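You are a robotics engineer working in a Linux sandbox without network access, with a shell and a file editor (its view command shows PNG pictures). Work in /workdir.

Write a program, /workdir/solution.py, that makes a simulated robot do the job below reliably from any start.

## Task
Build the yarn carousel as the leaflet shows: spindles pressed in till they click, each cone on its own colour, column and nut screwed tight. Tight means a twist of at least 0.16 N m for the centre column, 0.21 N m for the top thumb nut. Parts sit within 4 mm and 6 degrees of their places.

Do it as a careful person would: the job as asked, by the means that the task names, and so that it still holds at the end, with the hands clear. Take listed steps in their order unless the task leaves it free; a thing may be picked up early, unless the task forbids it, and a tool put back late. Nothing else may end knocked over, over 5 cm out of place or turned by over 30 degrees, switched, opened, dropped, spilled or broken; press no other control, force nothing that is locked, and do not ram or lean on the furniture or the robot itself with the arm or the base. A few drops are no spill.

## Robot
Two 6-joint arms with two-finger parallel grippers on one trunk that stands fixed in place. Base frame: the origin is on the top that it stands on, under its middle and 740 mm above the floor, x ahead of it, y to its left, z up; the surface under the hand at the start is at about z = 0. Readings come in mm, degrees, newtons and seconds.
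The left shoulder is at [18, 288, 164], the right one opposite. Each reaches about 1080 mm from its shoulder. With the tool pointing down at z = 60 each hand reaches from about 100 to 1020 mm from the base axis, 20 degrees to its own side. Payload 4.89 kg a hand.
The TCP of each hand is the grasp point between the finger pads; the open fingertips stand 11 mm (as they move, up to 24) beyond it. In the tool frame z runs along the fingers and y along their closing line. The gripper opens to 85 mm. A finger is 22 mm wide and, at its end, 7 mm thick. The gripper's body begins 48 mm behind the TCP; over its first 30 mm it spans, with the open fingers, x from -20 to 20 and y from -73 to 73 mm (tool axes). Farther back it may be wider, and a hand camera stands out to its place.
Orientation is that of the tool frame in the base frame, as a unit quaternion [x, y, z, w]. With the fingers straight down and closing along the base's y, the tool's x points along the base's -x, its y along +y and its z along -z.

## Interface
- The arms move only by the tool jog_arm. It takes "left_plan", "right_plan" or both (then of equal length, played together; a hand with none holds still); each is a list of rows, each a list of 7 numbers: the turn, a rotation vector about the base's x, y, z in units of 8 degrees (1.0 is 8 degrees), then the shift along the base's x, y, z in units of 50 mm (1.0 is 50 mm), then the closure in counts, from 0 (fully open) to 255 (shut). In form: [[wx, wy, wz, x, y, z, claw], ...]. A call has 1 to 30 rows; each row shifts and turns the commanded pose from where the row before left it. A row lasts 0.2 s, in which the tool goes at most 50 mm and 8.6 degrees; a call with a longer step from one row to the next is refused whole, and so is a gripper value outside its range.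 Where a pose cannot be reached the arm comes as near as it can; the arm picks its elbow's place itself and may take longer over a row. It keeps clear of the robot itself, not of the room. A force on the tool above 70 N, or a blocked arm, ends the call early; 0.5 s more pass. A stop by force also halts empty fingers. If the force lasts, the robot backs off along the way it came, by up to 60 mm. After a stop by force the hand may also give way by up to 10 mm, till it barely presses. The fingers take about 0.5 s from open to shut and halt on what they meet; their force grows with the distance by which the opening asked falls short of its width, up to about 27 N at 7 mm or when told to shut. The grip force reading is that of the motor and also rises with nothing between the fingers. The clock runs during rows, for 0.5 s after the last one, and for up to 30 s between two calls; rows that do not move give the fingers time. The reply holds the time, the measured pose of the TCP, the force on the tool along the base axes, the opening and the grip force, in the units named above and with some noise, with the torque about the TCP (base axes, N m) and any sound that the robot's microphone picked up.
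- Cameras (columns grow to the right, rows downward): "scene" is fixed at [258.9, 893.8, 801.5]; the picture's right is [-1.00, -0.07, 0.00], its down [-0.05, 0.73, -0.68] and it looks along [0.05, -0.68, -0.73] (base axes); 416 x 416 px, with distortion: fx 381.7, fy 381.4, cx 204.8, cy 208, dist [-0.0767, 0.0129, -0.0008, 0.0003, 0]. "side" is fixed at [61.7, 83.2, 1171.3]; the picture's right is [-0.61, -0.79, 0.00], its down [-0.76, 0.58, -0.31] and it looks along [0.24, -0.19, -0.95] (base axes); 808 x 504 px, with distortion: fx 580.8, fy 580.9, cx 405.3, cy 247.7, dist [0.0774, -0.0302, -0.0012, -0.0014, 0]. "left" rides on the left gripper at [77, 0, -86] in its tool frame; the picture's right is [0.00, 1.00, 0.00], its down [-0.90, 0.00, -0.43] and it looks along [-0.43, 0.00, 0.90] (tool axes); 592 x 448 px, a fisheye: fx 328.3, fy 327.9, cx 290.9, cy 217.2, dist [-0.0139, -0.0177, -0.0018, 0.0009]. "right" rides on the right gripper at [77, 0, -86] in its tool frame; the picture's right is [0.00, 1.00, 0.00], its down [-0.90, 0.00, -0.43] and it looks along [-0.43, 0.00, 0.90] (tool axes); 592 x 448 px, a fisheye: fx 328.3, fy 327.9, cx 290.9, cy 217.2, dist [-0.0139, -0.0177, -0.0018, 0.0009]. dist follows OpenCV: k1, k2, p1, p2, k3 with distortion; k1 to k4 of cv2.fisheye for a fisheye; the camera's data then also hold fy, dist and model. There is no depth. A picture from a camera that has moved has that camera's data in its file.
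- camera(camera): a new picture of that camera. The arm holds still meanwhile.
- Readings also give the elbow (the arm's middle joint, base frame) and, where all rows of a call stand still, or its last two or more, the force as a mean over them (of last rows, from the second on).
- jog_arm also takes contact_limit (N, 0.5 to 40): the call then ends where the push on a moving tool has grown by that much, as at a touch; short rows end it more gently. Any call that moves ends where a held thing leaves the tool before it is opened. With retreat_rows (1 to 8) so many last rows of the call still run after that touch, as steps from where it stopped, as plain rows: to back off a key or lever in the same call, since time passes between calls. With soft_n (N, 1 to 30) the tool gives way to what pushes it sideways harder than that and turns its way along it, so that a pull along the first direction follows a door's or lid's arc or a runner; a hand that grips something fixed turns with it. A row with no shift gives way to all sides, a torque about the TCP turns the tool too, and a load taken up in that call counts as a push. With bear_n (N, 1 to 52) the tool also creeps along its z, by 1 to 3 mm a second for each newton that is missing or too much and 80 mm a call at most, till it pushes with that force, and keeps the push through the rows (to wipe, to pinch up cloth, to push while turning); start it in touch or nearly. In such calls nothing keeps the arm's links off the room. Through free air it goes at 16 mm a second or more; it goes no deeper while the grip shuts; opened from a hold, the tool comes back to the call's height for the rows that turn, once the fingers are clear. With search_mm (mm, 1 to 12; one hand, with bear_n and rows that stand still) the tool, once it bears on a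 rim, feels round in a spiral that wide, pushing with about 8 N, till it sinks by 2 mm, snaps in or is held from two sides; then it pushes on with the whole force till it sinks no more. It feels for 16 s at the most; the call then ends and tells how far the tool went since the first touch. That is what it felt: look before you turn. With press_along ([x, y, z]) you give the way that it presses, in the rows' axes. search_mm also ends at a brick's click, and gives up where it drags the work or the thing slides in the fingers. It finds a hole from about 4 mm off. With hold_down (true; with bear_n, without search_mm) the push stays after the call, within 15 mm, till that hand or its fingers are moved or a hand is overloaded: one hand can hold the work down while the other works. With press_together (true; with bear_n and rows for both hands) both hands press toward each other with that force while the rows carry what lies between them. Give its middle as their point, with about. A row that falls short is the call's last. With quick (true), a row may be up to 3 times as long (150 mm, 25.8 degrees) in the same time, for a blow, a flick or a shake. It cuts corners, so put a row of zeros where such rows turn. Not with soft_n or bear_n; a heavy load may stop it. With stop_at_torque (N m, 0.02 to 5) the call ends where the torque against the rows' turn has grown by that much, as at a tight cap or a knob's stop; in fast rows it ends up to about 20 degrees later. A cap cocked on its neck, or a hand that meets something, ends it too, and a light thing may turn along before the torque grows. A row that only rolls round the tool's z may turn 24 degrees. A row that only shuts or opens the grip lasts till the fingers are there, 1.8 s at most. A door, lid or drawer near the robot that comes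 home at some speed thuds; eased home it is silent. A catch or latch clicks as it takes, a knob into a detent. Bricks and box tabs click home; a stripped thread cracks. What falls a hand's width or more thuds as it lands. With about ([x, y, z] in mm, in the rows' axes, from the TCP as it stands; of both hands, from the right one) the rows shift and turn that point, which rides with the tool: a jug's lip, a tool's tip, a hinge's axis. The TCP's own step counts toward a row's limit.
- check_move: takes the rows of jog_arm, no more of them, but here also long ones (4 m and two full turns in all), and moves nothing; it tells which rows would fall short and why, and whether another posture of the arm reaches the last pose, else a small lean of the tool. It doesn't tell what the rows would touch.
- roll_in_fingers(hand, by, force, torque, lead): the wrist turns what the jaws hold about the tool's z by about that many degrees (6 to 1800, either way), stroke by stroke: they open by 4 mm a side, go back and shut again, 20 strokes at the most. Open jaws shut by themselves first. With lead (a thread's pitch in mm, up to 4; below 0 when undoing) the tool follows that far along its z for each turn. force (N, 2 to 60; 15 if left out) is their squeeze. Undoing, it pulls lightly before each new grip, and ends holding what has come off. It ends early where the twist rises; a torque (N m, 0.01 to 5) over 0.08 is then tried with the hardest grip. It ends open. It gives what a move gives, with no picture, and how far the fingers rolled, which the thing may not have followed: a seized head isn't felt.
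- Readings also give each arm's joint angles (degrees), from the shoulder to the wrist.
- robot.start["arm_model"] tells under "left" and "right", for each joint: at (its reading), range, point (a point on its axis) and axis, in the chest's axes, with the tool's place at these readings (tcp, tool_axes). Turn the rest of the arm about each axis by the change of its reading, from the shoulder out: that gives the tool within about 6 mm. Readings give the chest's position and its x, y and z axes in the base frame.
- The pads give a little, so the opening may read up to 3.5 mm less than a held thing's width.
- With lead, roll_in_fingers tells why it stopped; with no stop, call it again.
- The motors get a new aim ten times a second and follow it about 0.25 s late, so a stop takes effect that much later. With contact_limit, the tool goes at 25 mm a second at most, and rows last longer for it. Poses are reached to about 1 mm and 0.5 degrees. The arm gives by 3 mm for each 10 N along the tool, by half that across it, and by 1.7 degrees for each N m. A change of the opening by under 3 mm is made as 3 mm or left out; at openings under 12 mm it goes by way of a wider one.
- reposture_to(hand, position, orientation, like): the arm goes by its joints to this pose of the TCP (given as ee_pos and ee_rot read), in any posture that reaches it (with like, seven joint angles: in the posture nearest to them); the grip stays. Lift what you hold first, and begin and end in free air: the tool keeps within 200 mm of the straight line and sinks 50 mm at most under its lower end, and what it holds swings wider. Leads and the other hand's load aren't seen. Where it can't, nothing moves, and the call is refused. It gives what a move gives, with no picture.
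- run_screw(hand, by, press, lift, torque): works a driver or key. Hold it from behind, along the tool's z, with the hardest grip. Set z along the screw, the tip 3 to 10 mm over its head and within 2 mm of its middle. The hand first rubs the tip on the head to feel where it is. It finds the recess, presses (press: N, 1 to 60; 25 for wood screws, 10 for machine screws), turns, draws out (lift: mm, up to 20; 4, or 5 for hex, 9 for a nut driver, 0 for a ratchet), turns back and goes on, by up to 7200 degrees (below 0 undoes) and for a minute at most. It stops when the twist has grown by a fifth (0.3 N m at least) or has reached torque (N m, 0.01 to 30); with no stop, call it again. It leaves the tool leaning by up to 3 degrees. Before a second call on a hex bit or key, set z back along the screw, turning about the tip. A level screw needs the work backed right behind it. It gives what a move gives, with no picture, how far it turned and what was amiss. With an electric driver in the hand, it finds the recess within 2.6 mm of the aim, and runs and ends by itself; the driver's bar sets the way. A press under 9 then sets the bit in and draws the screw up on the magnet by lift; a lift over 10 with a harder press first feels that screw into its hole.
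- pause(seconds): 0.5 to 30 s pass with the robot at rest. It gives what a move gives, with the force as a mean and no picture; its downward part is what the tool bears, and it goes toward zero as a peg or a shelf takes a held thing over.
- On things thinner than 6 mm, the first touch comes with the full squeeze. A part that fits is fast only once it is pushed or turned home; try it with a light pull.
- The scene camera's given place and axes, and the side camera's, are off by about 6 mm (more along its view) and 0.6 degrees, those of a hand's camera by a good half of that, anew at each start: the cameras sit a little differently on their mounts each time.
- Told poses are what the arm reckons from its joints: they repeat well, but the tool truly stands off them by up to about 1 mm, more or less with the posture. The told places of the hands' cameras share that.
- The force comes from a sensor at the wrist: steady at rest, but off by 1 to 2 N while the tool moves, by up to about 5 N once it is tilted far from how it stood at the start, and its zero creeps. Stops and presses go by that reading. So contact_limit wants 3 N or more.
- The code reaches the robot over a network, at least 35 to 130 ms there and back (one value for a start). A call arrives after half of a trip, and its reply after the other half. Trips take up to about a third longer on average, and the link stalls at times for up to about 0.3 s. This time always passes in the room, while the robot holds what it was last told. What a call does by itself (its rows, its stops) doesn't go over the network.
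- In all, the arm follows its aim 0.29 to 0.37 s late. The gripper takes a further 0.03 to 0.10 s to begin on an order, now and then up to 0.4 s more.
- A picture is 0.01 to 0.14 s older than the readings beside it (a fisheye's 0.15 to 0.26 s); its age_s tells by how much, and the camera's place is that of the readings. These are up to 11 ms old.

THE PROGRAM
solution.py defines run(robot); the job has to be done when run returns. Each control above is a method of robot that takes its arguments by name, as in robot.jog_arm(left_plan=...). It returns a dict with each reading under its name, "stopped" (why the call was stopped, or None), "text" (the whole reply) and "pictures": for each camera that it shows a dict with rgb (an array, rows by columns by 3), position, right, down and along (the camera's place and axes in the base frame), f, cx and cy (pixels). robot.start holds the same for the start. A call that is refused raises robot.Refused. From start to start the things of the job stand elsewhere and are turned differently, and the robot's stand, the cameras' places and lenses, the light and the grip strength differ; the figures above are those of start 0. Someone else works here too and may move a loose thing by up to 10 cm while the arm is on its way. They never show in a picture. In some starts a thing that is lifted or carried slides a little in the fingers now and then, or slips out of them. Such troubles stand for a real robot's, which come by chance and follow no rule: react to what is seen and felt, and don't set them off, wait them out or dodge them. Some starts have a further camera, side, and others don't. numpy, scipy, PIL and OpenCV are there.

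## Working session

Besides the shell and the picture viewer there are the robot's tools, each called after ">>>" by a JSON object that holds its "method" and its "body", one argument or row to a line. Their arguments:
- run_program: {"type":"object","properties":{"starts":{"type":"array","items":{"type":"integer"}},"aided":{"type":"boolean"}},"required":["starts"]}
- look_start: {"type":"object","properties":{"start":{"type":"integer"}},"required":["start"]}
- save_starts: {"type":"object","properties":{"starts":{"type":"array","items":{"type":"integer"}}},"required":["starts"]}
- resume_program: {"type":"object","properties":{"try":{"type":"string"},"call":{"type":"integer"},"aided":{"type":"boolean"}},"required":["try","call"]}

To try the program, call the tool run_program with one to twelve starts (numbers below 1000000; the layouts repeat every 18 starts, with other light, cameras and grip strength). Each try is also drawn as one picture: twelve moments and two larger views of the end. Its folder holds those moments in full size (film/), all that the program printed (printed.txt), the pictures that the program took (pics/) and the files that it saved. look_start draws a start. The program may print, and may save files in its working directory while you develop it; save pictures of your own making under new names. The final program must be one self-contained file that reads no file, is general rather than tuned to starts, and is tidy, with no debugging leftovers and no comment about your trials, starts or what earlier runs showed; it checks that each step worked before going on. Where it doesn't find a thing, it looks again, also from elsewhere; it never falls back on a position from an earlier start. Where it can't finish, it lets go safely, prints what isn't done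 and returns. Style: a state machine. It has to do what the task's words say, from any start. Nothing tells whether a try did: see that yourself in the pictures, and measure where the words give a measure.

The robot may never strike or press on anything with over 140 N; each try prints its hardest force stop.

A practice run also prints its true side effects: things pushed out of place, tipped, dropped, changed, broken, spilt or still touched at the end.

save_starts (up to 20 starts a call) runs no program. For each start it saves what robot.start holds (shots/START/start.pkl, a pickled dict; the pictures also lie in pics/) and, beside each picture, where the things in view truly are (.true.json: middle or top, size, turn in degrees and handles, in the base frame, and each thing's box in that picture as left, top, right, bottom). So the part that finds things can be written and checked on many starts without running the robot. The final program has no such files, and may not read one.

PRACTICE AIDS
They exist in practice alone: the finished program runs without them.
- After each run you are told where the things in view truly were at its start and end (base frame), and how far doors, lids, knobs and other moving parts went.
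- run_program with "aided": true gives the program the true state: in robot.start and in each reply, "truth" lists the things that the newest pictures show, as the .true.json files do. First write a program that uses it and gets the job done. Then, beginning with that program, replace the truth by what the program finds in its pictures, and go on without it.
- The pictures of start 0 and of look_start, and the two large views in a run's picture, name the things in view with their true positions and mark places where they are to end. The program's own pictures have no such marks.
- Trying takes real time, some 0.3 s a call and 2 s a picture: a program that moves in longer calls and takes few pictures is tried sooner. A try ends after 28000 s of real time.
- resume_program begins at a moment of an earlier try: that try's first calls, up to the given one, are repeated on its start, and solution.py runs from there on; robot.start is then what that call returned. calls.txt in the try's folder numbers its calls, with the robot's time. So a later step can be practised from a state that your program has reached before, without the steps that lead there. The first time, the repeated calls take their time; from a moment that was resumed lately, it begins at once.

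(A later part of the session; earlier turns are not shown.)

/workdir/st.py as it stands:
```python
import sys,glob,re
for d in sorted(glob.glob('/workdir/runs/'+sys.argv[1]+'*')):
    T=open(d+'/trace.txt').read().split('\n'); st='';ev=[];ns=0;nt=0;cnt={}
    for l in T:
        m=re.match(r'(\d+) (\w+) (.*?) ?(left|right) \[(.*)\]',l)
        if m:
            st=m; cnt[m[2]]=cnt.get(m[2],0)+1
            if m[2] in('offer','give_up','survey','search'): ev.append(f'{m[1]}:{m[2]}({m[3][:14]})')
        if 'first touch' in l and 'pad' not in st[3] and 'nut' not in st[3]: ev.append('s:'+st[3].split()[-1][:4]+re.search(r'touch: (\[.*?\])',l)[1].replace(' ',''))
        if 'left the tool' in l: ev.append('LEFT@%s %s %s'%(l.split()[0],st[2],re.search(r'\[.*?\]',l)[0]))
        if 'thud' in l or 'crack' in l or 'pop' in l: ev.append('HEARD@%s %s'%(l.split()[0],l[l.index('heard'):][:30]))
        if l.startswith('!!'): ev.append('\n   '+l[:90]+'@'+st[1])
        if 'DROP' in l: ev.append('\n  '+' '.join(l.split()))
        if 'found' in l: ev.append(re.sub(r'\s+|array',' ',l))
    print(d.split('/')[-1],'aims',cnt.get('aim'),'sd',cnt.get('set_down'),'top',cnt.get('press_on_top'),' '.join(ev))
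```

```bash
cd /workdir && cat src/p0.py src/p1.py
```

```text
"""Builds the yarn carousel with two arms, guided by the cameras on their hands.

Lengths are in mm and angles in degrees, in the base frame. A pose of a hand is the vector
(x, y, z, yaw, pitch): at pitch 0 the fingers point down, and a negative pitch leans the hand
so that its camera comes to lie on top.
"""
import itertools
import re
from collections import Counter
from contextlib import suppress
from dataclasses import dataclass, field, replace
from operator import itemgetter

import cv2
import numpy as np
from scipy import ndimage
from scipy.spatial.transform import Rotation

UP = np.array([0.0, 0.0, 1.0])
FIRST = itemgetter(0)


class Setback(Exception):
    """A step did not work out; the state machine looks again and retries."""


def wrap(angle):
    return (angle + 180.0) % 360.0 - 180.0


def unit(v):
    return v / np.maximum(np.linalg.norm(v, axis=-1, keepdims=True), 1e-9)


def toward(angle):
    """Level unit vectors of the given bearings."""
    a = np.radians(angle)
    return np.stack([np.cos(a), np.sin(a), np.zeros_like(a)], -1)


def bearing(v):
    return np.degrees(np.arctan2(v[..., 1], v[..., 0]))


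def apart(a, b):
    """Level distance of two places."""
    return float(np.hypot(a[0] - b[0], a[1] - b[1]))


def pose_at(place, yaw, pitch=0.0):
    return np.array([place[0], place[1], place[2], yaw, pitch], float)


def shifted(pose, by):
    return pose + np.array([by[0], by[1], by[2], 0.0, 0.0])


def axes_of(poses):
    """The tool's axes at the given poses, as the columns of rotation matrices."""
    ahead, pitch = toward(poses[..., 3]), np.radians(poses[..., 4:5])
    x = -np.cos(pitch) * ahead - np.sin(pitch) * UP
    z = np.sin(pitch) * ahead - np.cos(pitch) * UP
    return np.stack([x, toward(poses[..., 3] + 90.0), z], -1)


def backed_off(pose, distance):
    return shifted(pose, -distance * axes_of(pose)[:, 2])


def grid_points(xs, ys, step, z=0.0):
    x, y = np.meshgrid(np.arange(xs[0], xs[1] + 1e-6, step), np.arange(ys[0], ys[1] + 1e-6, step))
    return np.c_[x.ravel(), y.ravel(), np.full(x.size, z)]


def between(a, b, count):
    return a + np.linspace(0.0, 1.0, count)[:, None] * (b - a)


# ---------------------------------------------------------------------------------------------
# Room to move: the hand and the arm as balls, the things about them as posts and a wedge
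# ---------------------------------------------------------------------------------------------

FULL_OPENING = 85.0
UPPER_ARM, FOREARM, WRIST_LINK, WRIST_TO_TCP = 425.0, 392.0, 100.0, 242.0
SHOULDER_SIDE, FOREARM_SIDE, WRIST_SIDE = 138.0, 7.0, 134.0
TRUNK_POSTS = [(0, 0, 54, 55), (65, 0, 34, 104), (20, 0, 34, 104), (-40, 0, 60, 700)]
LEAFLET_HALF_WIDTH, LEAFLET_LENGTH, LEAFLET_SLOPE = 214.0, 306.0, 60.0


def fingertip(opening):
    """How far the fingertips stand beyond the TCP."""
    return float(np.interp(opening, [0, 35, 55, 70, 85], [24.0, 23.2, 19.9, 16.2, 11.2]))


def hand_balls(opening):
    """The hand as balls (x, y, z, radius) in the tool frame."""
    tip, half = fingertip(opening), opening / 2
    balls = [(0, 0, -110, 40), (0, 0, -150, 42), (0, 0, -195, 45), (0, 0, -68, 21),
             (85, 0, -100, 22), (55, 0, -115, 16), (-40, 0, -100, 22)]
    for side in (-1, 1):
        for x in (-7, 0, 7):
            balls += [(x, side * (half + out), tip - back, radius)
                      for back, out, radius in ((4, 3.5, 4.2), (12, 4.5, 5.2), (21, 5.5, 6), (31, 7, 8))]
        balls += [(0, side * (half + 13), tip - 47, 15), (0, side * (32 + 0.6 * half), -50, 19),
                  (0, side * (44 + 0.3 * half), -72, 20), (0, side * 22, -68, 21)]
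    return np.array(balls, float)


def string_of_balls(a, b, radius, count):
    centres = a[..., None, :] + np.linspace(0, 1, count)[:, None] * (b - a)[..., None, :]
    return np.concatenate([centres, np.full(centres.shape[:-1] + (1,), float(radius))], -1)


def placed_balls(balls, poses):
    centres = poses[:, None, :3] + np.einsum('nij,mj->nmi', axes_of(poses), balls[:, :3])
    return np.concatenate([centres, np.broadcast_to(balls[:, 3:], centres.shape[:2] + (1,))], -1)


def gap_to_posts(balls, posts):
    """Per pose, the least gap between balls and upright posts (x, y, radius, top)."""
    if not len(posts):
        return np.full(len(balls), np.inf)
    side = np.hypot(balls[..., None, 0] - posts[:, 0], balls[..., None, 1] - posts[:, 1]) - posts[:, 2]
    above = balls[..., None, 2] - posts[:, 3]
    gap = np.where((side > 0) & (above > 0), np.hypot(side, above), np.maximum(side, above))
    return (gap - balls[..., 3:]).min((1, 2))


def gap_between(balls, others):
    centres = np.linalg.norm(balls[:, :, None, :3] - others[:, None, :, :3], axis=-1)
    return (centres - balls[:, :, None, 3] - others[:, None, :, 3]).min((1, 2))


@dataclass
class Easel:
    """The leaflet on its stand: the middle of its lower edge and the bearing that it leans to."""
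    front: np.ndarray
    yaw: float

    def gap(self, balls):
        """Per pose, the least gap to the easel and to the wall behind it."""
        slope = np.radians(LEAFLET_SLOPE)
        offset = balls[..., :3] - self.front
        deep, side = offset @ toward(self.yaw), np.abs(offset @ toward(self.yaw + 90.0)) - LEAFLET_HALF_WIDTH
        face = np.maximum(np.maximum(offset[..., 2] * np.cos(slope) - deep * np.sin(slope), -deep),
                          offset[..., 2] - LEAFLET_LENGTH * np.sin(slope))
        gap = np.where((side > 0) & (face > 0), np.hypot(side, face), np.maximum(side, face))
        return (np.minimum(gap, 235.0 - deep) - balls[..., 3]).min(1)


@dataclass
class Obstacles:
    """What an arm keeps clear of; strays are the loose parts, as wide as they may have been shifted."""
    posts: np.ndarray
    strays: np.ndarray
    easel: Easel
    other_arm: np.ndarray


# ---------------------------------------------------------------------------------------------
# An arm: its posture, its routes and its moves
# ---------------------------------------------------------------------------------------------

class Arm:
    def __init__(self, robot, side, listener):
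        self.robot, self.side, self.listener = robot, side, listener
        self.outward = 1.0 if side == 'left' else -1.0
        self.base = np.add(robot.start['chest position'], robot.start['arm_model'][side]['point'][0])
        self.reply = robot.start
        self.asked_opening = self.opening
        self.mount, self.tint = np.zeros(6), None
        self.adopt_pose()

    @property
    def place(self):
        return np.array(self.reply[self.side + '_ee_pos'], float)

    @property
    def axes(self):
        return Rotation.from_quat(self.reply[self.side + '_ee_rot']).as_matrix()

    @property
    def opening(self):
        return float(self.reply[self.side + '_opening'])

    @property
    def push(self):
        """The force with which the hand bears down."""
        return float(self.reply[self.side + '_wrist_force'][2])

    @property
    def pose(self):
        """The commanded pose."""
        axes = self.aim_axes
        yaw = bearing(axes[:, 1]) - 90.0
        return pose_at(self.aim, yaw, np.degrees(np.arctan2(axes[:, 2] @ toward(yaw), -axes[2, 2])))

    def call(self, control, **arguments):
        """Calls the robot, and passes on the sounds of push fits with the place of the hand."""
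        reply = control(**arguments)
        for sound in re.findall('snap|pop', str(reply.get('heard', ''))):
            self.listener(sound, self.place)
        return reply

    def adopt_pose(self):
        self.aim, self.aim_axes = self.place, self.axes

    def posture(self, poses):
        """Heading, wrist roll, reachability and the links as balls, for each pose."""
        axes = axes_of(poses)
        wrist = poses[:, :3] - WRIST_TO_TCP * axes[:, :, 2]
        reach = np.hypot(*(wrist - self.base)[:, :2].T)
        heading = bearing(wrist - self.base) + self.outward * np.degrees(
            np.arcsin(np.minimum(WRIST_SIDE / reach, 1.0)))
        ahead, inward = toward(heading), toward(heading - self.outward * 90.0)
        link = unit(np.cross(axes[:, :, 2], toward(heading + 90.0)))
        roll = np.degrees(np.arctan2(-(link * axes[:, :, 1]).sum(1), -(link * axes[:, :, 0]).sum(1)))
        knuckle = wrist - WRIST_LINK * link
        out, up = ((knuckle - self.base) * ahead).sum(1), knuckle[:, 2] - self.base[2]
        span = np.hypot(out, up)
        rise = np.arctan2(up, out) + np.arccos(np.clip(
            (span ** 2 + UPPER_ARM ** 2 - FOREARM ** 2) / (2 * span * UPPER_ARM), -1, 1))
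        elbow = self.base + UPPER_ARM * (np.cos(rise)[:, None] * ahead + np.sin(rise)[:, None] * UP)
        hinge = knuckle - (WRIST_SIDE - FOREARM_SIDE) * inward
        shoulder = self.base + SHOULDER_SIDE * inward
        reachable = (reach > WRIST_SIDE + 30) & (span > 130) & (span < 800) & (np.abs(roll) < 168)
        near = np.concatenate([string_of_balls(shoulder - 60 * inward, shoulder + 15 * inward, 64, 3),
                               string_of_balls(shoulder, elbow + SHOULDER_SIDE * inward, 56, 7)], 1)
        far = np.concatenate([string_of_balls(elbow + FOREARM_SIDE * inward, hinge, 50, 7),
                              string_of_balls(hinge, knuckle, 48, 3), string_of_balls(knuckle, wrist, 50, 3)], 1)
        return heading, roll, reachable, near, far

    def heading_to(self, place):
        """The yaw at which the wrist is not rolled, over a place."""
        return self.posture(pose_at(place, 0.0)[None])[0][0]

    def station(self, radius, angle, height, pitch=0.0):
        """A pose given from the arm's base; the angle counts away from the other arm."""
        place = self.base * [1, 1, 0] + radius * toward(self.outward * angle) + height * UP
        return pose_at(place, self.outward * angle, pitch)

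    def balls(self, pose, hand):
        """The whole arm at a pose, as an obstacle to the other one."""
        near, far = self.posture(pose[None])[3:]
        return np.concatenate([near, far, placed_balls(np.vstack([hand[:7], hand[7::3]]), pose[None])], 1)

    def gaps(self, poses, balls, obstacles):
        """Per pose, the least gap that the hand, its load and the arm keep to everything else."""
        _, _, reachable, near, far = self.posture(poses)
        hand = placed_balls(balls, poses)
        moving = np.concatenate([hand, far], 1)
        gaps = [gap_to_posts(moving, obstacles.posts), gap_between(hand, near),
                gap_between(np.concatenate([moving, near], 1), obstacles.other_arm) - 10.0,
                (moving[..., 2] - moving[..., 3])[:, moving[0, :, 3] > 12].min(1)]
        if obstacles.easel is not None:
            gaps.append(obstacles.easel.gap(moving) - 5.0)
        return np.where(reachable, np.min(gaps, 0), -100.0)

    def swing(self, a, b, bulge=0.0, count=12):
        """A path from pose a to pose b that goes round the arm's base and spares the wrist's stops."""
        ends = np.array([a, b])
        wrist = ends[:, :3] - WRIST_TO_TCP * axes_of(ends)[:, :, 2] - self.base
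        heading = self.posture(ends)[0]
        polar = np.c_[np.hypot(wrist[:, 0], wrist[:, 1]), bearing(wrist), ends[:, 2],
                      heading + wrap(ends[:, 3] - heading), ends[:, 4]]
        path = between(*polar, count)
        radius = path[:, 0] + bulge * np.sin(np.linspace(0, np.pi, count))
        path[:, :2] = (self.base + radius[:, None] * toward(path[:, 1]) + WRIST_TO_TCP * axes_of(path)[:, :, 2])[:, :2]
        return path

    def routes(self, a, b, balls, obstacles):
        """Clear ways from pose a to pose b, the lowest first; each is a list of legs."""
        def raised(pose, height):
            lean = np.radians(np.clip(pose[4], -30.0, 30.0))
            return shifted(pose, max(height - pose[2], 0.0) * (UP - np.tan(lean) * toward(pose[3])))

        at_ends = self.gaps(np.array([a, b]), balls, obstacles)
        lowest = min(a[2], b[2])
        for height in lowest + np.array([0, 25, 50, 80, 110, 150, 200, 260, 330]):
            for bulge in (0.0, -70.0, 70.0):
                top_a, top_b = raised(a, height), raised(b, height)
                legs = [between(a, top_a, 5), self.swing(top_a, top_b, bulge), between(top_b, b, 5)]
                dense = self.swing(top_a, top_b, bulge, 34)
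                way = np.r_[0, np.cumsum(np.linalg.norm(np.diff(dense[:, :3], axis=0), axis=1))]
                wanted = np.minimum(np.minimum(at_ends[0] - 4 + 0.2 * way, at_ends[1] - 4 + 0.2 * way[::-1]), 22.0)
                if (gap_to_posts(placed_balls(balls, dense), obstacles.strays).min() >= 8.0
                        and (self.gaps(dense, balls, obstacles) >= wanted).all()
                        and self.gaps(legs[0], balls, obstacles).min() >= min(at_ends[0] - 2, 6.0)
                        and self.gaps(legs[2], balls, obstacles).min() >= min(at_ends[1] - 2, 6.0)):
                    yield legs
                    break

    def plan_through(self, poses):
        places = np.vstack([self.aim, poses[:, :3]])
        turns = Rotation.from_matrix(np.concatenate([self.aim_axes[None], axes_of(poses)]))
        claw = float(np.clip(round(255 * (1 - self.asked_opening / FULL_OPENING)), 0, 255))
        rows = np.c_[(turns[1:] * turns[:-1].inv()).as_rotvec(degrees=True) / 8.0,
                     np.diff(places, axis=0) / 50.0, np.full(len(poses), claw)]
        return {self.side + '_plan': rows.tolist()}

    def short_rows(self, poses):
        """Asks the robot which of these poses, counted from 1, the arm would not get to."""
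        try:
            reply = self.call(self.robot.check_move, **self.plan_through(poses))
        except self.robot.Refused:
            return [1]
        verdict = str(reply.get(self.side + ' hand would fall short', ''))
        return [int(row) for row in re.findall(r'\d+', verdict)[:1]]

    def follow(self, legs, step=42.0, rest=0, **options):
        """Moves along legs of poses, easing in and out of each; tells whether nothing stopped it."""
        poses = []
        for leg in legs:
            change = np.abs(np.diff(leg, axis=0))
            effort = np.maximum(np.linalg.norm(change[:, :3], axis=1) / step, np.hypot(*change[:, 3:].T) / 7.5)
            done = np.r_[0, np.cumsum(effort)]
            if done[-1] > 1e-3:
                count = int(np.ceil(done[-1])) + (2 if done[-1] > 1 else 0)
                pace = np.minimum(np.minimum(np.arange(1, count + 1), np.arange(count, 0, -1)) / 3.0, 1.0)
                marks = np.cumsum(pace) / pace.sum() * done[-1]
                poses += list(np.stack([np.interp(marks, done, column) for column in leg.T], 1))
        poses += [legs[-1][-1]] * max(rest, not poses)
        for chunk in np.array_split(np.array(poses), -(-len(poses) // 30)):
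            self.reply = self.call(self.robot.jog_arm, **self.plan_through(chunk), **options)
            self.aim, self.aim_axes = chunk[-1, :3].copy(), axes_of(chunk[-1])
            if self.reply['stopped'] or 'out of reach' in self.reply['text']:
                self.adopt_pose()
                return False
        if 'bear_n' in options or np.linalg.norm(self.aim - self.place) > 2.5:
            self.adopt_pose()
        return True

    def line(self, goal, **options):
        start = self.pose
        start[3] = goal[3] + wrap(start[3] - goal[3])
        return self.follow([np.array([start, goal])], **options)

    def set_opening(self, opening, rest=3):
        self.asked_opening = opening
        return self.line(self.pose, rest=rest)

    def settle(self, goal, tip):
        """Comes down to the goal, and takes out what friction leaves of the way for a point of the tool frame."""
        self.line(shifted(goal, 2 * UP), step=20.0, rest=1)
        for _ in range(2):
            miss = (goal[:3] + axes_of(goal) @ tip - self.place - self.axes @ tip) * [1, 1, 0]
            self.line(shifted(self.pose, miss * (np.linalg.norm(miss) > 0.3) - UP), rest=1)

    def lower(self, distance, step, push):
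        """Goes straight down till the push grows by so many newtons; tells whether it did."""
        return distance > 0.2 and not self.line(shifted(self.pose, -distance * UP), step=step, contact_limit=push)

    def roll(self, torque, lead):
        """Screws down what is between the fingers; tells whether the torque was reached, and how far they rolled."""
        self.reply = self.call(self.robot.roll_in_fingers, hand=self.side, by=1440, force=20, torque=torque, lead=lead)
        self.adopt_pose()
        return 'torque asked' in str(self.reply['stopped']), self.reply.get('fingers rolled', 0.0)

    def route_to(self, goal, balls, obstacles, beyond=(), leeway=0.0):
        """The lowest clear route that the robot agrees to, and to the poses beyond it with some leeway; or None."""
        beyond = [shifted(pose, leeway * side) for pose in beyond for side in toward(90.0 * np.arange(4))]
        for legs in itertools.islice(self.routes(self.pose, goal, balls, obstacles), 4):
            short = self.short_rows(np.vstack([legs[0][-1], legs[1][1:], goal, *beyond]))
            if not short:
                return legs
            if min(short) > len(legs[1]):
                break
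        return None

    def look(self):
        data = self.call(self.robot.camera, camera=self.side)['pictures'][self.side]
        return Picture(data, self.mount, self.place, self.axes, self.opening, self.tint)
```

```bash
cd /workdir && ls runs | tail -30; cat tv.sh; cat src/tail_dev.py; python3 st.py 034_start97 | head -80
```

```text
032_start65
032_start66
032_start67
032_start68
032_start69
032_start70
033_start71
033_start72
033_start73
033_start74
033_start75
033_start76
033_start77
033_start78
033_start79
033_start80
033_start81
033_start84
034_start82
034_start83
034_start85
034_start86
034_start87
034_start88
034_start89
034_start90
034_start91
034_start92
034_start94
034_start97
#!/bin/bash
# tv.sh run from to
awk -v a=$2 -v b=$3 '{n=($1~/^[0-9]+$/)?$1:n; if(n>=a&&n<=b)print}' /workdir/runs/$1/trace.txt | grep -v " choose \|^   pic" | sed -e 's/stopped in row.*as much as was asked.*/CONTACT/' -e 's/stopped in row [0-9]* ([a-z]* hand)//' -e 's/the [a-z]* tool went since the first touch/went/' -e 's/  */ /g' | cut -c1-${4:-170}

import pickle as _pk, time as _time, traceback as _tb
np.set_printoptions(precision=1,suppress=True,linewidth=200)
CAP=[1000]; _LOG=[]; _J=[None]; _TR=[None]; _OUT=open('trace.txt','w')
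def _p(*a): print(*a,file=_OUT,flush=True)
_print=print
def print(*a,**k):
    if 'file' in k: _print(*a,**k)
    else: _print(*a); _print('!!',*a,file=_OUT,flush=True)
_look=Arm.look
def _l(self):
    r=self.call(self.robot.camera,camera=self.side); d=r['pictures'][self.side]; j=_J[0]
    if r.get('heard'): _p('      0 camera heard:',r['heard'])
    p=dict(d); p['rgb']=cv2.imencode('.png',d['rgb'])[1]
    import copy
    _LOG.append(dict(tag=j.state,part=j.part.name if j.part else None,side=self.side,pic=p,truth=r.get('truth'),place=self.place,axes=self.axes,opening=self.opening,mount=self.mount.copy(),tint=self.tint,
        held=None if j.held is None else (j.held.origin.copy(),j.held.axes.copy()),foot=None if j.table.foot is None else j.table.foot.origin.copy(),
        parts={q.name:(q.home,None if q.solid is None else (q.solid.origin.copy(),q.solid.axes.copy())) for q in j.table.parts}))
    if len(_LOG)%20==0: _pk.dump(_LOG,open('log.pkl','wb'))
    _TR[0]=r.get('truth'); _p('   pic',len(_LOG)-1)
    return Picture(d,self.mount,self.place,self.axes,self.opening,self.tint)
Arm.look=_l
class _R:
    def __init__(s,r): s.r=r; s.start=r.start; s.Refused=r.Refused; s.n=0; s.checks=0
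    def __getattr__(s,k):
        f=getattr(s.r,k)
        def g(**a):
            s.n+=1; o=f(**a)
            if k=='check_move':
                s.checks+=1
                if 'short' in o['text']: _p('      check',[x[:130] for x in o['text'].split('\n') if 'short' in x])
            elif k!='camera':
                h='left' if ('left_plan' in a or a.get('hand')=='left') else 'right'
                ex=[x[:150] for x in o['text'].split('\n') if not x.startswith(('t:','left_','right_','chest','stops so','left joints','right joints'))]
                opts={q:v for q,v in a.items() if 'plan' not in q and q!='hand'}
                if ex or opts: _p('     ',s.n,h,o['t'],o[h+'_ee_pos'],'F',o[h+'_wrist_force'],'op',o[h+'_opening'],list(opts.values()),' / '.join(ex).replace('the force on the tool changed by as much as was asked; the commanded pose now lies on the row\'s line, as far along as the tool got','CONTACT'))
            return o
        return g
class _Job(Job):
    def step(s,state):
        if s.robot.n>CAP[0]: raise RuntimeError('dev cap')
        s.state=state.__name__; t=_time.process_time()
        _p(s.robot.n,s.state,s.part.name if s.part else '',s.arm.side,s.arm.pose)
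        try: return super().step(state)
        finally:
            if s.held is not None and s.state in('take','align','insert','probe','receive','slide_home','press'): _p('      held',s.held.origin,round(np.degrees(np.arctan2(-s.held.axis[0],-s.held.axis[2])),1),'under',round(s.underside(),1),'op',s.arm.opening)
            if s.state=='search': _p('      found',None if s.part.solid is None else (s.part.solid.origin,s.part.solid.axis*100))
            if s.state=='calibrate': _p([(a.mount[:3],np.degrees(a.mount[3:])*10) for a in s.arms])
            if _time.process_time()-t>3: _p('      cpu',round(_time.process_time()-t))
def run(robot):
    j=_J[0]=_Job(_R(robot))
    try: j.run()
    except Exception: print(_tb.format_exc()[-1500:])
    _pk.dump(_LOG,open('log.pkl','wb'))
034_start97 aims 23 sd 4 top 6 s:ring[-0.5,0.2,-39.3] 
   !! yellow cone: no grip can be reached@356 372:search(yellow cone)  found ( ([ 115.6, -315.1, 0. ]),  ([ 0., 0., 100.])) 
   !! yellow cone: the hand was stopped@391 
   !! The carousel is built.@634
```

```bash
cd /workdir && cat src/p4.py
```

```text
# ---------------------------------------------------------------------------------------------
# What is known of the table
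# ---------------------------------------------------------------------------------------------

@dataclass(frozen=True)
class Kind:
    """How a part is held and where it goes; heights are those of its underside, but for pinch.

    width: the opening at which the fingers hold it
    pinch: the height on the part down to which the fingers come
    bite: how far above that the middle of the grip lies
    entry, seat: where it meets its peg or socket, and where it comes to rest
    twist: the torque that it is screwed down with, in N m
    """
    shape: Shape
    width: float
    pinch: float
    bite: float
    entry: float
    seat: float
    twist: float = 0.0

    def fits(self, opening):
        return abs(opening - self.width) < 0.15 * self.width + 2.0


KINDS = {
    'ring': Kind(RING, 53.7, 2.0, 3.5, 54.0, 12.0),
    'turntable': Kind(TURNTABLE, 41.5, 18.5, 9.0, 54.0, 20.0),
    'spindle': Kind(SPINDLE, 11.9, 58.0, 12.0, 36.0, 24.5),
    'cone': Kind(CONE, 33.3, 28.0, 12.0, 111.5, 36.0),
    'column': Kind(COLUMN, 27.5, 64.0, 12.0, 68.0, 55.0, 0.3),
    'guide': Kind(GUIDE, 38.5, 10.5, 3.5, 183.0, 140.0),
    'pad': Kind(PAD, 41.0, 2.5, 8.0, 183.0, 156.0),
    'nut': Kind(NUT, 31.3, 3.0, 9.0, 183.0, 172.0, 0.32),
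}
FOOT_SURFACES = ('dark', 'white')
RACK_TOP, RACK_PITCH, SPINDLE_IN_RACK = 27.0, 42.0, 12.0
TABLE = ((-20.0, 730.0), (-780.0, 780.0))


@dataclass(eq=False)
class Part:
    """A part and what is known of it.

    solid, taken_from: where it is, if that is known, and where it was last picked up
    leads: places at which to look for it, once it is lost
    home, fastened: whether it is done with, and whether it has clicked in or come tight
    blocked: an arm that does not get to its seat
    failed_grips: the grips after which a step failed
    visits: how often each state has been entered for it
    """
    name: str
    kind: Kind
    surfaces: tuple
    socket: int = None
    solid: Solid = None
    taken_from: Solid = None
    home: bool = False
    fastened: bool = False
    leads: list = field(default_factory=list)
    blocked: Arm = None
    failed_grips: list = field(default_factory=list)
    visits: Counter = field(default_factory=Counter)

    @property
    def shape(self):
        return self.kind.shape

    def lose(self, place):
        """Forgets where it is, but for a place at which to look first."""
        self.solid, self.home, self.leads = None, False, [place * [1, 1, 0]]


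def leaflet_parts():
    """The parts in the order of the leaflet."""
    return ([Part('thrust ring', KINDS['ring'], ('white',)), Part('turntable', KINDS['turntable'], ('wood',) + COLOURS)]
            + [Part(f'spindle on {colour}', KINDS['spindle'], ('wood',), i) for i, colour in enumerate(COLOURS)]
            + [Part(f'{colour} cone', KINDS['cone'], (colour,), i) for i, colour in enumerate(COLOURS)]
            + [Part('centre column', KINDS['column'], ('wood',)), Part('yarn guide', KINDS['guide'], ('wood',)),
               Part('felt pad', KINDS['pad'], ('pink',)), Part('thumb nut', KINDS['nut'], ('wood',))])


class Table:
    def __init__(self, arms):
        self.parts = leaflet_parts()
        self.turntable = self.parts[1]
        self.foot = self.rack = self.easel = None
        self.fixed_posts = TRUNK_POSTS + [(*arm.base[:2], *size) for arm in arms for size in ((76, 100), (62, 235))]
        self.pictures = []

    def solids(self, without=None):
        return [part.solid for part in self.parts if part.solid is not None and part is not without]

    def posts(self, without=None):
        posts = self.fixed_posts + [post for solid in self.solids(without) for post in solid.posts()]
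        if self.foot is not None:
            posts += self.foot.posts()
        if self.rack is not None:
            posts += [(*self.rack.point([0, 0, z])[:2], 27.0, RACK_TOP) for z in np.linspace(12, 248, 11)]
        return np.array(posts, float)

    def strays(self):
        posts = [post for part in self.parts if part.solid is not None and not part.home for post in part.solid.posts()]
        return np.reshape(posts, (-1, 4)) + [0.0, 0.0, 100.0, 0.0]

    def blockers(self, part, place):
        """The things about a place that may hide some of a part."""
        solids = self.solids(part) + [solid for solid in (self.foot, self.rack) if solid is not None]
        return [solid for solid in solids if apart(solid.middle, place) < 200]

    def seat_of(self, part):
        """Where the middle of a part's underside belongs."""
        place = self.foot.origin if part.socket is None else self.turntable.solid.point(SOCKETS[part.socket])
        return np.array([place[0], place[1], part.kind.seat])

    def is_at_seat(self, part):
        return part.solid.plumb and np.linalg.norm(part.solid.origin - self.seat_of(part)) < 3.0

    def spindle_nearest(self, place):
        spindles = [part for part in self.parts if part.shape is SPINDLE]
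        return min(spindles, key=lambda part: apart(self.seat_of(part), place))

    def move_carousel(self, origin, axes=None):
        """Takes the foot to be at a new place, with all that is built on it."""
        self.foot.origin = origin * [1, 1, 0]
        for part in self.parts:
            if part.home:
                part.solid = Solid(part.shape, self.seat_of(part), part.solid.axes)
                if part is self.turntable and axes is not None:
                    part.solid.axes = axes

    def is_taken(self, solid, part=None):
        """Whether something else is known to be where this solid would be."""
        if self.easel is not None and self.easel.gap(np.r_[solid.middle, 0.0][None, None])[0] < 5.0:
            return True
        radius = min(solid.shape.drums[0][1], 20.0)
        posts = self.posts(part)
        over = np.hypot(*(posts[:, :2] - solid.middle[:2]).T) < posts[:, 2] + 0.5 * radius
        return bool((over & (posts[:, 3] > (solid.lowest + 5.0 if solid.plumb else solid.middle[2] + 2.0))).any())

    def measure(self, last, surfaces, picture, span, blockers, ground=('mat',)):
        """A thing as a picture shows it, up to span from its last place and standing as it did; or None."""
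        found = seek(last.shape, surfaces, [picture], waist_grid(last.shape, last.middle, span), last.axis[None],
                     0.35, ground=ground, blockers=blockers)
        guesses = [(last.copy(), 5.0)] + [(guess, 1.6 * last.shape.band) for _, guess in found[:3]]
        best, best_share = None, 0.55
        for guess, reach in guesses:
            find_spin(guess, [picture], bearing(last.axes[:, 0]))
            share = fit_edges(guess, [picture], reach=reach, blockers=blockers)
            better = share > best_share + (0.05 if best else 0.0)
            if better and filling(guess, surfaces, [picture], ground, blockers) > 0.3:
                best, best_share = guess, share
        return best

    def recheck_carousel(self, picture, span=14.0, blockers=()):
        """Measures the foot, or the turntable once it is on, in a picture; tells whether that worked."""
        turntable = self.turntable
        last, surfaces = (turntable.solid, turntable.surfaces) if turntable.home else (self.foot, FOOT_SURFACES)
        found = self.measure(last, surfaces, picture, span, [*blockers, *self.solids(turntable)])
        if found is not None:
            self.move_carousel(found.origin, found.axes)
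        return found is not None

    def recheck(self, part, picture, span):
        """Measures a loose part in a picture; tells whether that worked."""
        blockers = self.blockers(part, part.solid.origin)
        found = self.measure(part.solid, part.surfaces, picture, span, blockers, ('mat',) if span > 30 else None)
        if found is None or span > 30 and self.is_taken(found, part):
            return False
        part.solid = found
        return True

    def take_stock(self, pictures):
        """Finds the foot, the rack and all loose parts that stand upright in pictures of the whole table."""
        self.pictures = pictures
        self.easel = self.easel or find_easel(pictures)
        loose = [part for part in self.parts if not part.home]
        for part in loose:
            part.solid = None
        if not self.parts[0].home:
            feet = seek(FOOT, FOOT_SURFACES, pictures, grid_points(*TABLE, 6.0, FOOT.waist), least=0.7)
            if feet:
                self.foot = feet[0][1]
                fit_edges(self.foot, pictures)
        racks = seek(RACK, ('wood',), pictures, grid_points(*TABLE, 8.0, 13.0), toward(np.arange(0.0, 180.0, 3.0)))
        self.rack = Solid(RACK, racks[0][1].origin - 8.0 * UP, racks[0][1].axes) if racks else None
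        self.find_standing([part for part in loose if part.shape is not SPINDLE])
        if self.rack is not None:
            self.find_in_rack([part for part in loose if part.shape is SPINDLE])

    def find_standing(self, parts):
        """Finds parts that stand on the mat; where two claim one place, the better match gets it."""
        sightings = []
        for part in parts:
            places = grid_points(*TABLE, 0.9 * part.shape.band, part.shape.waist)
            found = seek(part.shape, part.surfaces, self.pictures, places)
            sightings += [(score, part, solid) for score, solid in found if not self.is_taken(solid)][:4]
        for score, part, solid in sorted(sightings, key=FIRST, reverse=True):
            if part.solid is None and not self.is_taken(solid):
                find_spin(solid, self.pictures)
                if score + fit_edges(solid, self.pictures, reach=3.0) > 0.9:
                    part.solid = solid

    def find_in_rack(self, spindles):
        """Finds the spindles that stand in the rack, and allots them from left to right."""
        line = self.rack.point([[0, 0, z] for z in np.arange(0.0, 262.0, 2.0)])
        places = (line[:, None] + np.arange(-10.0, 10.1, 2.0)[:, None] * np.cross(UP, self.rack.axis)).reshape(-1, 3)
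        places[:, 2] = SPINDLE_IN_RACK + SPINDLE.waist
        found = []
        for _, solid in seek(SPINDLE, ('wood',), self.pictures, places, least=0.7, ground=None):
            if all(apart(solid.origin, other.origin) > 0.75 * RACK_PITCH for other in found):
                found.append(solid)
        for part, solid in zip(spindles[::-1], sorted(found[:len(spindles)], key=lambda solid: solid.origin[1])):
            fit_edges(solid, self.pictures, reach=2.0, blockers=[self.rack])
            part.solid = solid

    def bare(self, places, margin):
        """Those of the places on the mat that no known thing stands on."""
        posts = self.posts()
        for x, y, radius, _ in posts:
            places = places[np.hypot(places[:, 0] - x, places[:, 1] - y) > radius + margin]
        return places[self.easel.gap(np.c_[places, np.zeros(len(places))][:, None]) > margin]

    def leads(self, part):
        """Places at which the pictures of the whole table may show a fallen part, the likeliest first."""
        shape = part.shape
        grounds = self.bare(grid_points(*TABLE, 0.9 * shape.band), 3.0)
        found = seek_fallen(shape, part.surfaces, self.pictures, grounds, shape.rests)
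        middles = np.reshape([solid.middle for _, solid in found], (-1, 3))
        return [middles[i] * [1, 1, 0] for i in peaks(np.array([score for score, _ in found]), middles, 0.4, 80.0)[:3]]

    def best_fit(self, part, pictures, guesses, blockers):
        """The guess that fits the pictures best once it is shifted and turned to, as (merit, solid)."""
        fits = [(0.0, None)]
        for guess in guesses:
            find_spin(guess, pictures)
            share = fit_edges(guess, pictures, TUMBLING, 5.0, blockers)
            fits.append((share + filling(guess, part.surfaces, pictures, None, blockers), guess))
        return max(fits, key=FIRST)

    def resting_places(self, shape, centre):
        """How a fallen shape may rest about a place, first flat and then leaning.

        Each way is given as (points of the ground, slopes of the axis, surfaces that show round it).
        """
        about = grid_points(centre[0] + [-130.0, 130.0], centre[1] + [-130.0, 130.0], 0.9 * shape.band)
        on_carousel = about[np.hypot(*(about - self.foot.origin)[:, :2].T) < 88.0]
        on_carousel[:, 2] = 36.0 if self.turntable.home else 12.0
        places = [(self.bare(about, -4.0), shape.rests, ('mat',)), (on_carousel, shape.rests, None)]
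        if self.rack is not None:
            local = (about + self.rack.origin[2] * UP - self.rack.origin) @ self.rack.axes
            on_rack = about[(np.hypot(*local[:, :2].T) < 22.0) & (np.abs(local[:, 2] - RACK.waist) < RACK.waist)]
            places.append((on_rack + (RACK_TOP - 3.0) * UP, (0,) if shape is SPINDLE else shape.rests, None))
        return places, [(self.bare(about, -14.0), shape.leans, None), (on_carousel, shape.leans, None)]

    def study(self, part, pictures, centre):
        """A fallen part as pictures from several sides show it about a place, however it lies; or None."""
        shape, blockers = part.shape, self.blockers(part, centre)
        guesses = [Solid(shape, self.seat_of(part) + rise * UP) for rise in (0.0, 5.0)]
        guesses += [part.taken_from.copy()] if part.taken_from is not None else []
        merit, best = 0.0, None
        for searches in self.resting_places(shape, centre):
            if merit < 1.55:
                found = [item for grounds, slopes, ground in searches for item in seek_fallen(
                    shape, part.surfaces, pictures, grounds, slopes, ground=ground, blockers=blockers)]
                solids = [solid for _, solid in sorted(found, key=FIRST, reverse=True) if not self.is_taken(solid)][:8]
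                guesses += solids + [solid.flipped() for solid in solids if not solid.upright and solid.axis[2] > -0.95]
                merit, best = max((merit, best), self.best_fit(part, pictures, guesses, blockers), key=FIRST)
                guesses = []
        if merit < 1.25:
            return None
        if best.plumb and abs(best.origin[2]) < 3.5:
            best = Solid(shape, best.origin * [1, 1, 0], spun(bearing(best.axes[:, 0])))
            fit_edges(best, pictures, blockers=blockers)
        return best

    def is_seated(self, part, picture):
        """Whether a picture shows a part where it belongs."""
        self.recheck_carousel(picture)
        guess, freedom = part.solid.copy(), np.diag([0.5, 0.5, 3.0, 0.01, 0.01, 0.0])
        share = fit_edges(guess, [picture], freedom, blockers=self.blockers(part, guess.origin))
        return share > 0.55 and np.linalg.norm(guess.origin - part.solid.origin) < 3.0
```

```bash
cd /workdir && ./tv.sh 034_start97 335 410 200 | uniq -c | head -90
```

```text
      1 335 verify red cone right [243.8 14.3 145. 24.7 0.4]
      1 336 approach orange cone right [243.8 14.3 145. 24.7 0.4]
      1 338 aim orange cone right [450.4 -14.5 112.2 30. 0. ]
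      1 339 take orange cone right [450.4 -14.5 112.2 30. 0. ]
      1  341 right 580.8 [449.9, -12.8, 50.7] F [-1.7, -0.5, 0.4] op 56.0 [8.0] 
      1  344 right 585.5 [449.5, -12.8, 81.2] F [-1.4, -0.2, -0.9] op 33.6 [12.0] 
      1  held [ 0.9 0. 50.7] -0.2 under 30.5 op 33.6
      1 344 carry orange cone right [449.3 -13.1 81.2 30. 0. ]
      1 346 align orange cone right [298.5 47. 187.2 50. -0.2]
      1  held [ 1.2 -0.6 50.9] -0.2 under 136.1 op 33.6
      1 347 insert orange cone right [298.5 47. 187.2 50. -0.2]
      1  351 right 596.9 [297.5, 47.8, 155.8] F [-1.4, -0.1, 0.3] op 33.6 [5.0] 
      1  held [ 1.2 -0.6 50.9] -0.2 under 104.9 op 33.6
      1 351 slide_home orange cone right [297.2 47.2 155.8 50. -0.2]
      1  352 right 601.2 [297.7, 47.5, 91.6] F [-2.1, -0.4, -0.6] op 33.6 [9.0] 
      1  353 right 603.6 [297.7, 47.9, 86.7] F [-1.5, -0.1, 0.5] op 33.6 [5.0] CONTACT
      1  held [ 1.2 -0.6 50.9] -0.2 under 35.8 op 33.6
      1 353 release orange cone right [297.7 47.9 86.7 49.9 -0.3]
      1 355 verify orange cone right [297.7 47.9 145. 49.9 -0.3]
      1 356 approach yellow cone right [297.7 47.9 145. 49.9 -0.3]
      1  check ["right hand would fall short: row 14, 17 (row 14: the arm would meet the robot's body; short by 4.0 mm and 0.0 degrees; no clear po"]
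      1  check ["right hand would fall short: row 17 (row 17: the arm would meet the robot's body; short by 9.0 mm and 0.0 degrees; no clear postur"]
      1  check ["right hand would fall short: row 14, 15, 16, 17 (row 14: the arm would meet the robot's body; short by 19.0 mm and 0.0 degrees; no"]
      1  check ["right hand would fall short: row 14, 17 (row 14: the arm would meet the robot's body; short by 4.0 mm and 0.0 degrees; no clear po"]
      1  check ["right hand would fall short: row 17 (row 17: the arm would meet the robot's body; short by 8.0 mm and 0.0 degrees; no clear postur"]
      1  check ["right hand would fall short: row 17 (row 17: the arm would meet the robot's body; short by 9.0 mm and 0.0 degrees; no clear postur"]
      1  check ["right hand would fall short: row 15, 16, 17 (row 15: the arm would meet the robot's body; short by 8.0 mm and 0.0 degrees; no clea"]
      1  check ["right hand would fall short: row 16, 17 (row 16: the arm would meet the robot's body; short by 3.0 mm and 0.0 degrees; no clear po"]
      1  check ["right hand would fall short: row 17 (row 17: the arm would meet the robot's body; short by 3.0 mm and 0.0 degrees; no clear postur"]
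      1  check ["right hand would fall short: row 14, 15, 16, 17 (row 14: the arm would meet the robot's body; short by 19.0 mm and 0.0 degrees; no"]
      1  check ["right hand would fall short: row 14, 16, 17 (row 14: the arm would meet the robot's body; short by 6.0 mm and 0.0 degrees; no clea"]
      1  check ["right hand would fall short: row 14, 15, 16, 17 (row 14: the arm would meet the robot's body; short by 13.0 mm and 0.0 degrees; no"]
      1  check ["right hand would fall short: row 14, 15, 16, 17 (row 14: the arm would meet the robot's body; short by 36.0 mm and 0.0 degrees; no"]
      1  check ["right hand would fall short: row 15, 16, 17 (row 15: the arm would meet the robot's body; short by 8.0 mm and 0.0 degrees; no clea"]
      1 !! yellow cone: no grip can be reached
      1 370 recover yellow cone right [297.7 47.9 145. 49.9 -0.3]
      1 372 search yellow cone right [297.9 47.6 194.7 49.9 -0.3]
      1  found (array([ 115.6, -315.1, 0. ]), array([ 0., 0., 100.]))
      1 381 approach yellow cone right [ 43.3 -276.9 225.5 -28. 20. ]
      1  check ["right hand would fall short: row 17 (row 17: the arm would meet the robot's body; short by 5.0 mm and 0.0 degrees; no clear postur"]
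      1  check ["right hand would fall short: row 17 (row 17: the arm would meet the robot's body; short by 8.0 mm and 0.0 degrees; no clear postur"]
      1  check ["right hand would fall short: row 14, 16, 17 (row 14: the arm would meet the robot's body; short by 10.0 mm and 0.0 degrees; no cle"]
      1  check ["right hand would fall short: row 17 (row 17: the arm would meet the robot's body; short by 5.0 mm and 0.0 degrees; no clear postur"]
      1  check ["right hand would fall short: row 17 (row 17: the arm would meet the robot's body; short by 9.0 mm and 0.0 degrees; no clear postur"]
      1  check ["right hand would fall short: row 17 (row 17: the arm would meet the robot's body; short by 8.0 mm and 0.0 degrees; no clear postur"]
      1  check ["right hand would fall short: row 14, 16, 17 (row 14: the arm would meet the robot's body; short by 10.0 mm and 0.0 degrees; no cle"]
      1 390 aim yellow cone right [ 159.4 -271.4 105.4 45. -45. ]
      1 391 take yellow cone right [ 159.4 -271.4 105.4 45. -45. ]
      1  393 right 641.1 [124.8, -306.9, 57.2] F [-2.3, -0.6, -1.2] op 55.2 [8.0] right hand out of reach, approached as far as the arm can: row 17 (row 17: the arm would meet the robot's body; short by 3.0 m
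      1 !! yellow cone: the hand was stopped
      1 393 recover yellow cone right [ 124.8 -306.9 57.2 45.3 -45.1]
      1 395 approach yellow cone right [ 149.7 -281.7 92.5 45.3 -45.1]
      1  check ["right hand would fall short: row 17 (row 17: the arm would meet the robot's body; short by 7.0 mm and 0.0 degrees; no clear postur"]
      1  check ["right hand would fall short: row 17 (row 17: the arm would meet the robot's body; short by 9.0 mm and 0.0 degrees; no clear postur"]
      1  check ["right hand would fall short: row 14, 15, 16, 17 (row 14: the arm would meet the robot's body; short by 18.0 mm and 0.0 degrees; no"]
      1  check ["right hand would fall short: row 17 (row 17: the arm would meet the robot's body; short by 7.0 mm and 0.0 degrees; no clear postur"]
      2  check ["right hand would fall short: row 17 (row 17: the arm would meet the robot's body; short by 9.0 mm and 0.0 degrees; no clear postur"]
      1 403 aim yellow cone right [ 131.9 -255.6 105.4 75. -45. ]
      1 404 take yellow cone right [ 131.9 -255.6 105.4 75. -45. ]
      1  406 right 653.9 [117.2, -306.9, 52.1] F [-1.6, -1.1, -1.4] op 55.2 [8.0] 
      1  409 right 658.5 [117.2, -306.8, 81.9] F [-1.6, -0.8, -2.4] op 33.6 [12.0] 
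      1  held [-30.4 -0. 43.2] -44.9 under 29.8 op 33.6
      1 409 carry yellow cone right [ 117.9 -307. 82.2 75. -45. ]
      1 409 set_down yellow cone right [ 117.9 -307. 82.2 75. -45. ]
```

```bash
cd /workdir && python3 st.py 034 | cut -c1-220
```

```text
034_start82 aims 21 sd 3 top 6 
   !! The carousel is built.@551
034_start83 aims 22 sd 4 top 6 
   !! The carousel is built.@569
034_start85 aims 21 sd 2 top 6 LEFT@468 take [293.3, 436.2, 50.0] 
   !! yarn guide: the hand was stopped@462 470:search(yarn guide)  found ( ([295.4, 431.4, 0. ]),  ([ 0., 0., 100.])) s:guid[-1.4,0.9,-0.4] 
   !! The carousel is built.@581
034_start86 aims 23 sd 4 top 7 s:ring[-0.2,0.6,-40.0] HEARD@436 heard: pop / stopped in row 8  
   !! The carousel is built.@608
034_start87 aims 22 sd 3 top 6 LEFT@110 take [112.6, 206.0, 72.2] 
   !! turntable: the hand was stopped@105 112:search(turntable)  found ( ([110., 209., 0.]),  ([ 0., 0., 100.])) 
   !! purple cone: it stuck on the way down@528 s:colu[0.0,-0.1,0.0] 
   !! The carousel is built.@655
034_start88 aims 21 sd 3 top 6 
   !! spindle on orange: it did not find its socket@148 
   !! The carousel is built.@674
034_start89 aims 21 sd 2 top 6 s:turn[-0.5,-0.7,0.0] s:colu[-0.2,-0.1,0.0] 
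   !! The carousel is built.@519
034_start90 aims 22 sd 3 top 6 s:ring[-1.1,0.5,-5.7] 
   !! thrust ring: it stuck on the way down@81 s:ring[-0.6,-0.5,0.0] 
   !! The carousel is built.@632
034_start91 aims 24 sd 4 top 6 s:guid[0.2,-1.4,-41.5] LEFT@505 take [382.9, -359.9, 24.5] LEFT@506 take [382.7, -359.9, 51.1] 
   !! felt pad: the hand was stopped@501 508:search(felt pad)  found ( ([ 381.6, -360.2, 0. ]),  ([ 0., 0., 100.])) 
   !! The carousel is built.@583
034_start92 aims 23 sd 4 top 6 
   !! spindle on blue: it did not find its socket@324 
   !! orange cone: it is not where it was@458 461:survey(orange cone) 
   !! The carousel is built.@741
034_start94 aims 22 sd 4 top 6 
   !! The carousel is built.@569
034_start97 aims 23 sd 4 top 6 s:ring[-0.5,0.2,-39.3] 
   !! yellow cone: no grip can be reached@356 372:search(yellow cone)  found ( ([ 115.6, -315.1, 0. ]),  ([ 0., 0., 100.])) 
   !! yellow cone: the hand was stopped@391 
   !! The carousel is built.@634
```

```bash
cd /workdir && ./tv.sh 034_start88 140 222 130 | grep -v "^ *[0-9]* right.*\[\] *$" | head -70; echo; ./tv.sh 034_start92 316 395 130 | head -60
```

```text
 140 right 258.4 [434.4, -316.1, 93.0] F [0.2, -0.5, -0.3] op 34.1 [8.0] 
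 142 right 260.2 [435.1, -315.8, 94.0] F [0.0, -0.2, -0.7] op 34.1 [8.0] 
 145 right 265.1 [435.5, -315.3, 123.9] F [-0.1, -0.1, -1.2] op 12.0 [12.0] 
 held [-0.6 0. 82. ] -0.6 under 41.9 op 12.0
145 carry spindle on orange right [ 437.1 -315.3 124.5 -75. 0. ]
147 align spindle on orange right [315.3 -52.7 143. 35. -0.6]
 held [-0.7 0. 82. ] -0.6 under 60.4 op 12.0
148 probe spindle on orange right [315.3 -52.7 143. 35. -0.6]
 152 right 279.0 [315.5, -51.7, 117.4] F [0.4, -1.2, 1.3] op 12.0 [5.0] CONTACT
 157 right 285.7 [315.9, -52.6, 117.1] F [0.0, -1.7, 0.9] op 12.0 [5.0] CONTACT
 162 right 292.6 [314.9, -50.4, 116.6] F [0.8, -0.6, 0.7] op 12.0 [5.0] CONTACT
 167 right 299.4 [314.2, -50.8, 116.8] F [0.9, -0.7, 1.3] op 12.0 [5.0] CONTACT
 172 right 306.4 [313.4, -51.7, 116.7] F [0.7, -0.8, 0.5] op 12.0 [5.0] CONTACT
 177 right 313.4 [313.5, -53.7, 115.1] F [-0.1, -0.8, -0.5] op 12.0 [5.0] CONTACT
 182 right 320.3 [314.8, -53.3, 116.3] F [0.6, -1.0, -0.6] op 12.0 [5.0] CONTACT
 187 right 327.1 [317.3, -50.9, 117.3] F [0.1, -1.0, 1.2] op 12.0 [5.0] CONTACT
 192 right 333.9 [313.5, -49.1, 117.1] F [0.1, -0.7, 0.8] op 12.0 [5.0] CONTACT
 197 right 340.7 [312.4, -50.8, 116.8] F [0.1, -1.7, 1.3] op 12.0 [5.0] CONTACT
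 202 right 347.6 [312.6, -54.0, 116.8] F [0.7, -0.7, 1.4] op 12.0 [5.0] CONTACT
 207 right 354.6 [313.4, -55.1, 115.1] F [0.4, -0.5, -0.8] op 12.0 [5.0] CONTACT
 212 right 361.5 [317.4, -53.7, 117.0] F [0.0, -0.2, 0.5] op 12.0 [5.0] CONTACT
!! spindle on orange: it did not find its socket
 held [-0.7 0. 82. ] -0.6 under 37.0 op 12.0
213 recover spindle on orange right [317.4 -53.7 120. 35. -0.3]
 214 right 364.4 [317.5, -54.3, 126.2] F [0.3, -0.4, -1.4] op 12.0 [np.float64(10.0)] 
214 carry spindle on orange right [317.8 -54.3 126. 35. -0.4]
216 align spindle on orange right [314.1 -52.3 143. 75. -0.6]
 held [-4.4 -0.2 81.9] -4.0 under 61.4 op 12.0
217 probe spindle on orange right [314.1 -52.3 143. 75. -0.6]
 221 right 375.1 [316.2, -51.5, 111.4] F [-0.2, -0.3, -1.0] op 12.0 [5.0] 
 held [-4.4 -0.2 81.9] -4.0 under 29.4 op 12.0
221 press spindle on orange right [316.2 -51.8 111. 75. -4. ]
 222 right 378.7 [315.7, -51.1, 104.1] F [0.5, -2.1, 13.2] op 12.0 [20.0] heard: snap

 317 right 516.0 [325.0, -397.9, 94.6] F [0.4, 0.3, 0.4] op 34.1 [8.0] 
 320 right 520.5 [324.3, -397.8, 124.2] F [0.0, -0.2, 0.0] op 12.0 [12.0] 
 held [-0.3 -0. 82.6] -0.3 under 41.6 op 12.0
320 carry spindle on blue right [ 324.5 -398.2 123.7 -75. 0. ]
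323 align spindle on blue right [184.8 -69.5 143.6 45. -0.3]
 held [-0.4 0.9 82.6] -0.3 under 61.8 op 12.0
324 probe spindle on blue right [184.8 -69.5 143.6 45. -0.3]
 328 right 534.3 [185.5, -69.2, 116.1] F [0.1, 0.1, 0.4] op 12.0 [5.0] CONTACT
 333 right 540.1 [188.2, -69.8, 118.1] F [0.0, 0.0, 1.7] op 12.0 [5.0] CONTACT
 338 right 545.8 [185.0, -67.5, 118.1] F [0.6, 0.1, 1.6] op 12.0 [5.0] CONTACT
 343 right 551.6 [185.5, -67.9, 117.7] F [0.1, 0.2, 1.8] op 12.0 [5.0] CONTACT
 348 right 557.5 [184.0, -69.8, 117.2] F [-0.4, 0.3, 1.8] op 12.0 [5.0] CONTACT
 353 right 563.5 [185.1, -70.5, 117.6] F [-0.4, 0.3, 2.2] op 12.0 [5.0] CONTACT
 358 right 569.5 [186.2, -71.4, 117.7] F [0.2, 0.2, 1.5] op 12.0 [5.0] CONTACT
 363 right 575.1 [188.2, -68.9, 117.8] F [0.3, 0.1, 1.8] op 12.0 [5.0] CONTACT
 368 right 580.8 [186.0, -67.4, 117.7] F [-0.4, -0.3, 2.2] op 12.0 [5.0] CONTACT
 373 right 586.6 [182.2, -68.0, 117.5] F [0.2, 0.2, 2.3] op 12.0 [5.0] CONTACT
 378 right 592.5 [182.8, -70.8, 117.4] F [0.0, 0.6, 2.1] op 12.0 [5.0] CONTACT
 383 right 598.3 [187.0, -72.7, 117.7] F [-0.2, 0.1, 2.3] op 12.0 [5.0] CONTACT
 388 right 604.0 [187.6, -71.2, 117.7] F [-0.1, -0.1, 2.3] op 12.0 [5.0] CONTACT
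!! spindle on blue: it did not find its socket
 held [-0.4 0.9 82.6] -0.3 under 37.1 op 12.0
389 recover spindle on blue right [187.6 -71.2 120.7 45. -0.3]
 390 right 606.4 [187.8, -71.3, 127.0] F [0.0, -0.6, -0.4] op 12.0 [np.float64(10.0)] 
390 carry spindle on blue right [187.6 -71.4 126.6 45. -0.3]
392 align spindle on blue right [185.8 -69. 143.6 85. -0.3]
 held [-0.4 0.9 82.6] -0.3 under 61.2 op 12.0
393 probe spindle on blue right [185.8 -69. 143.6 85. -0.3]
```

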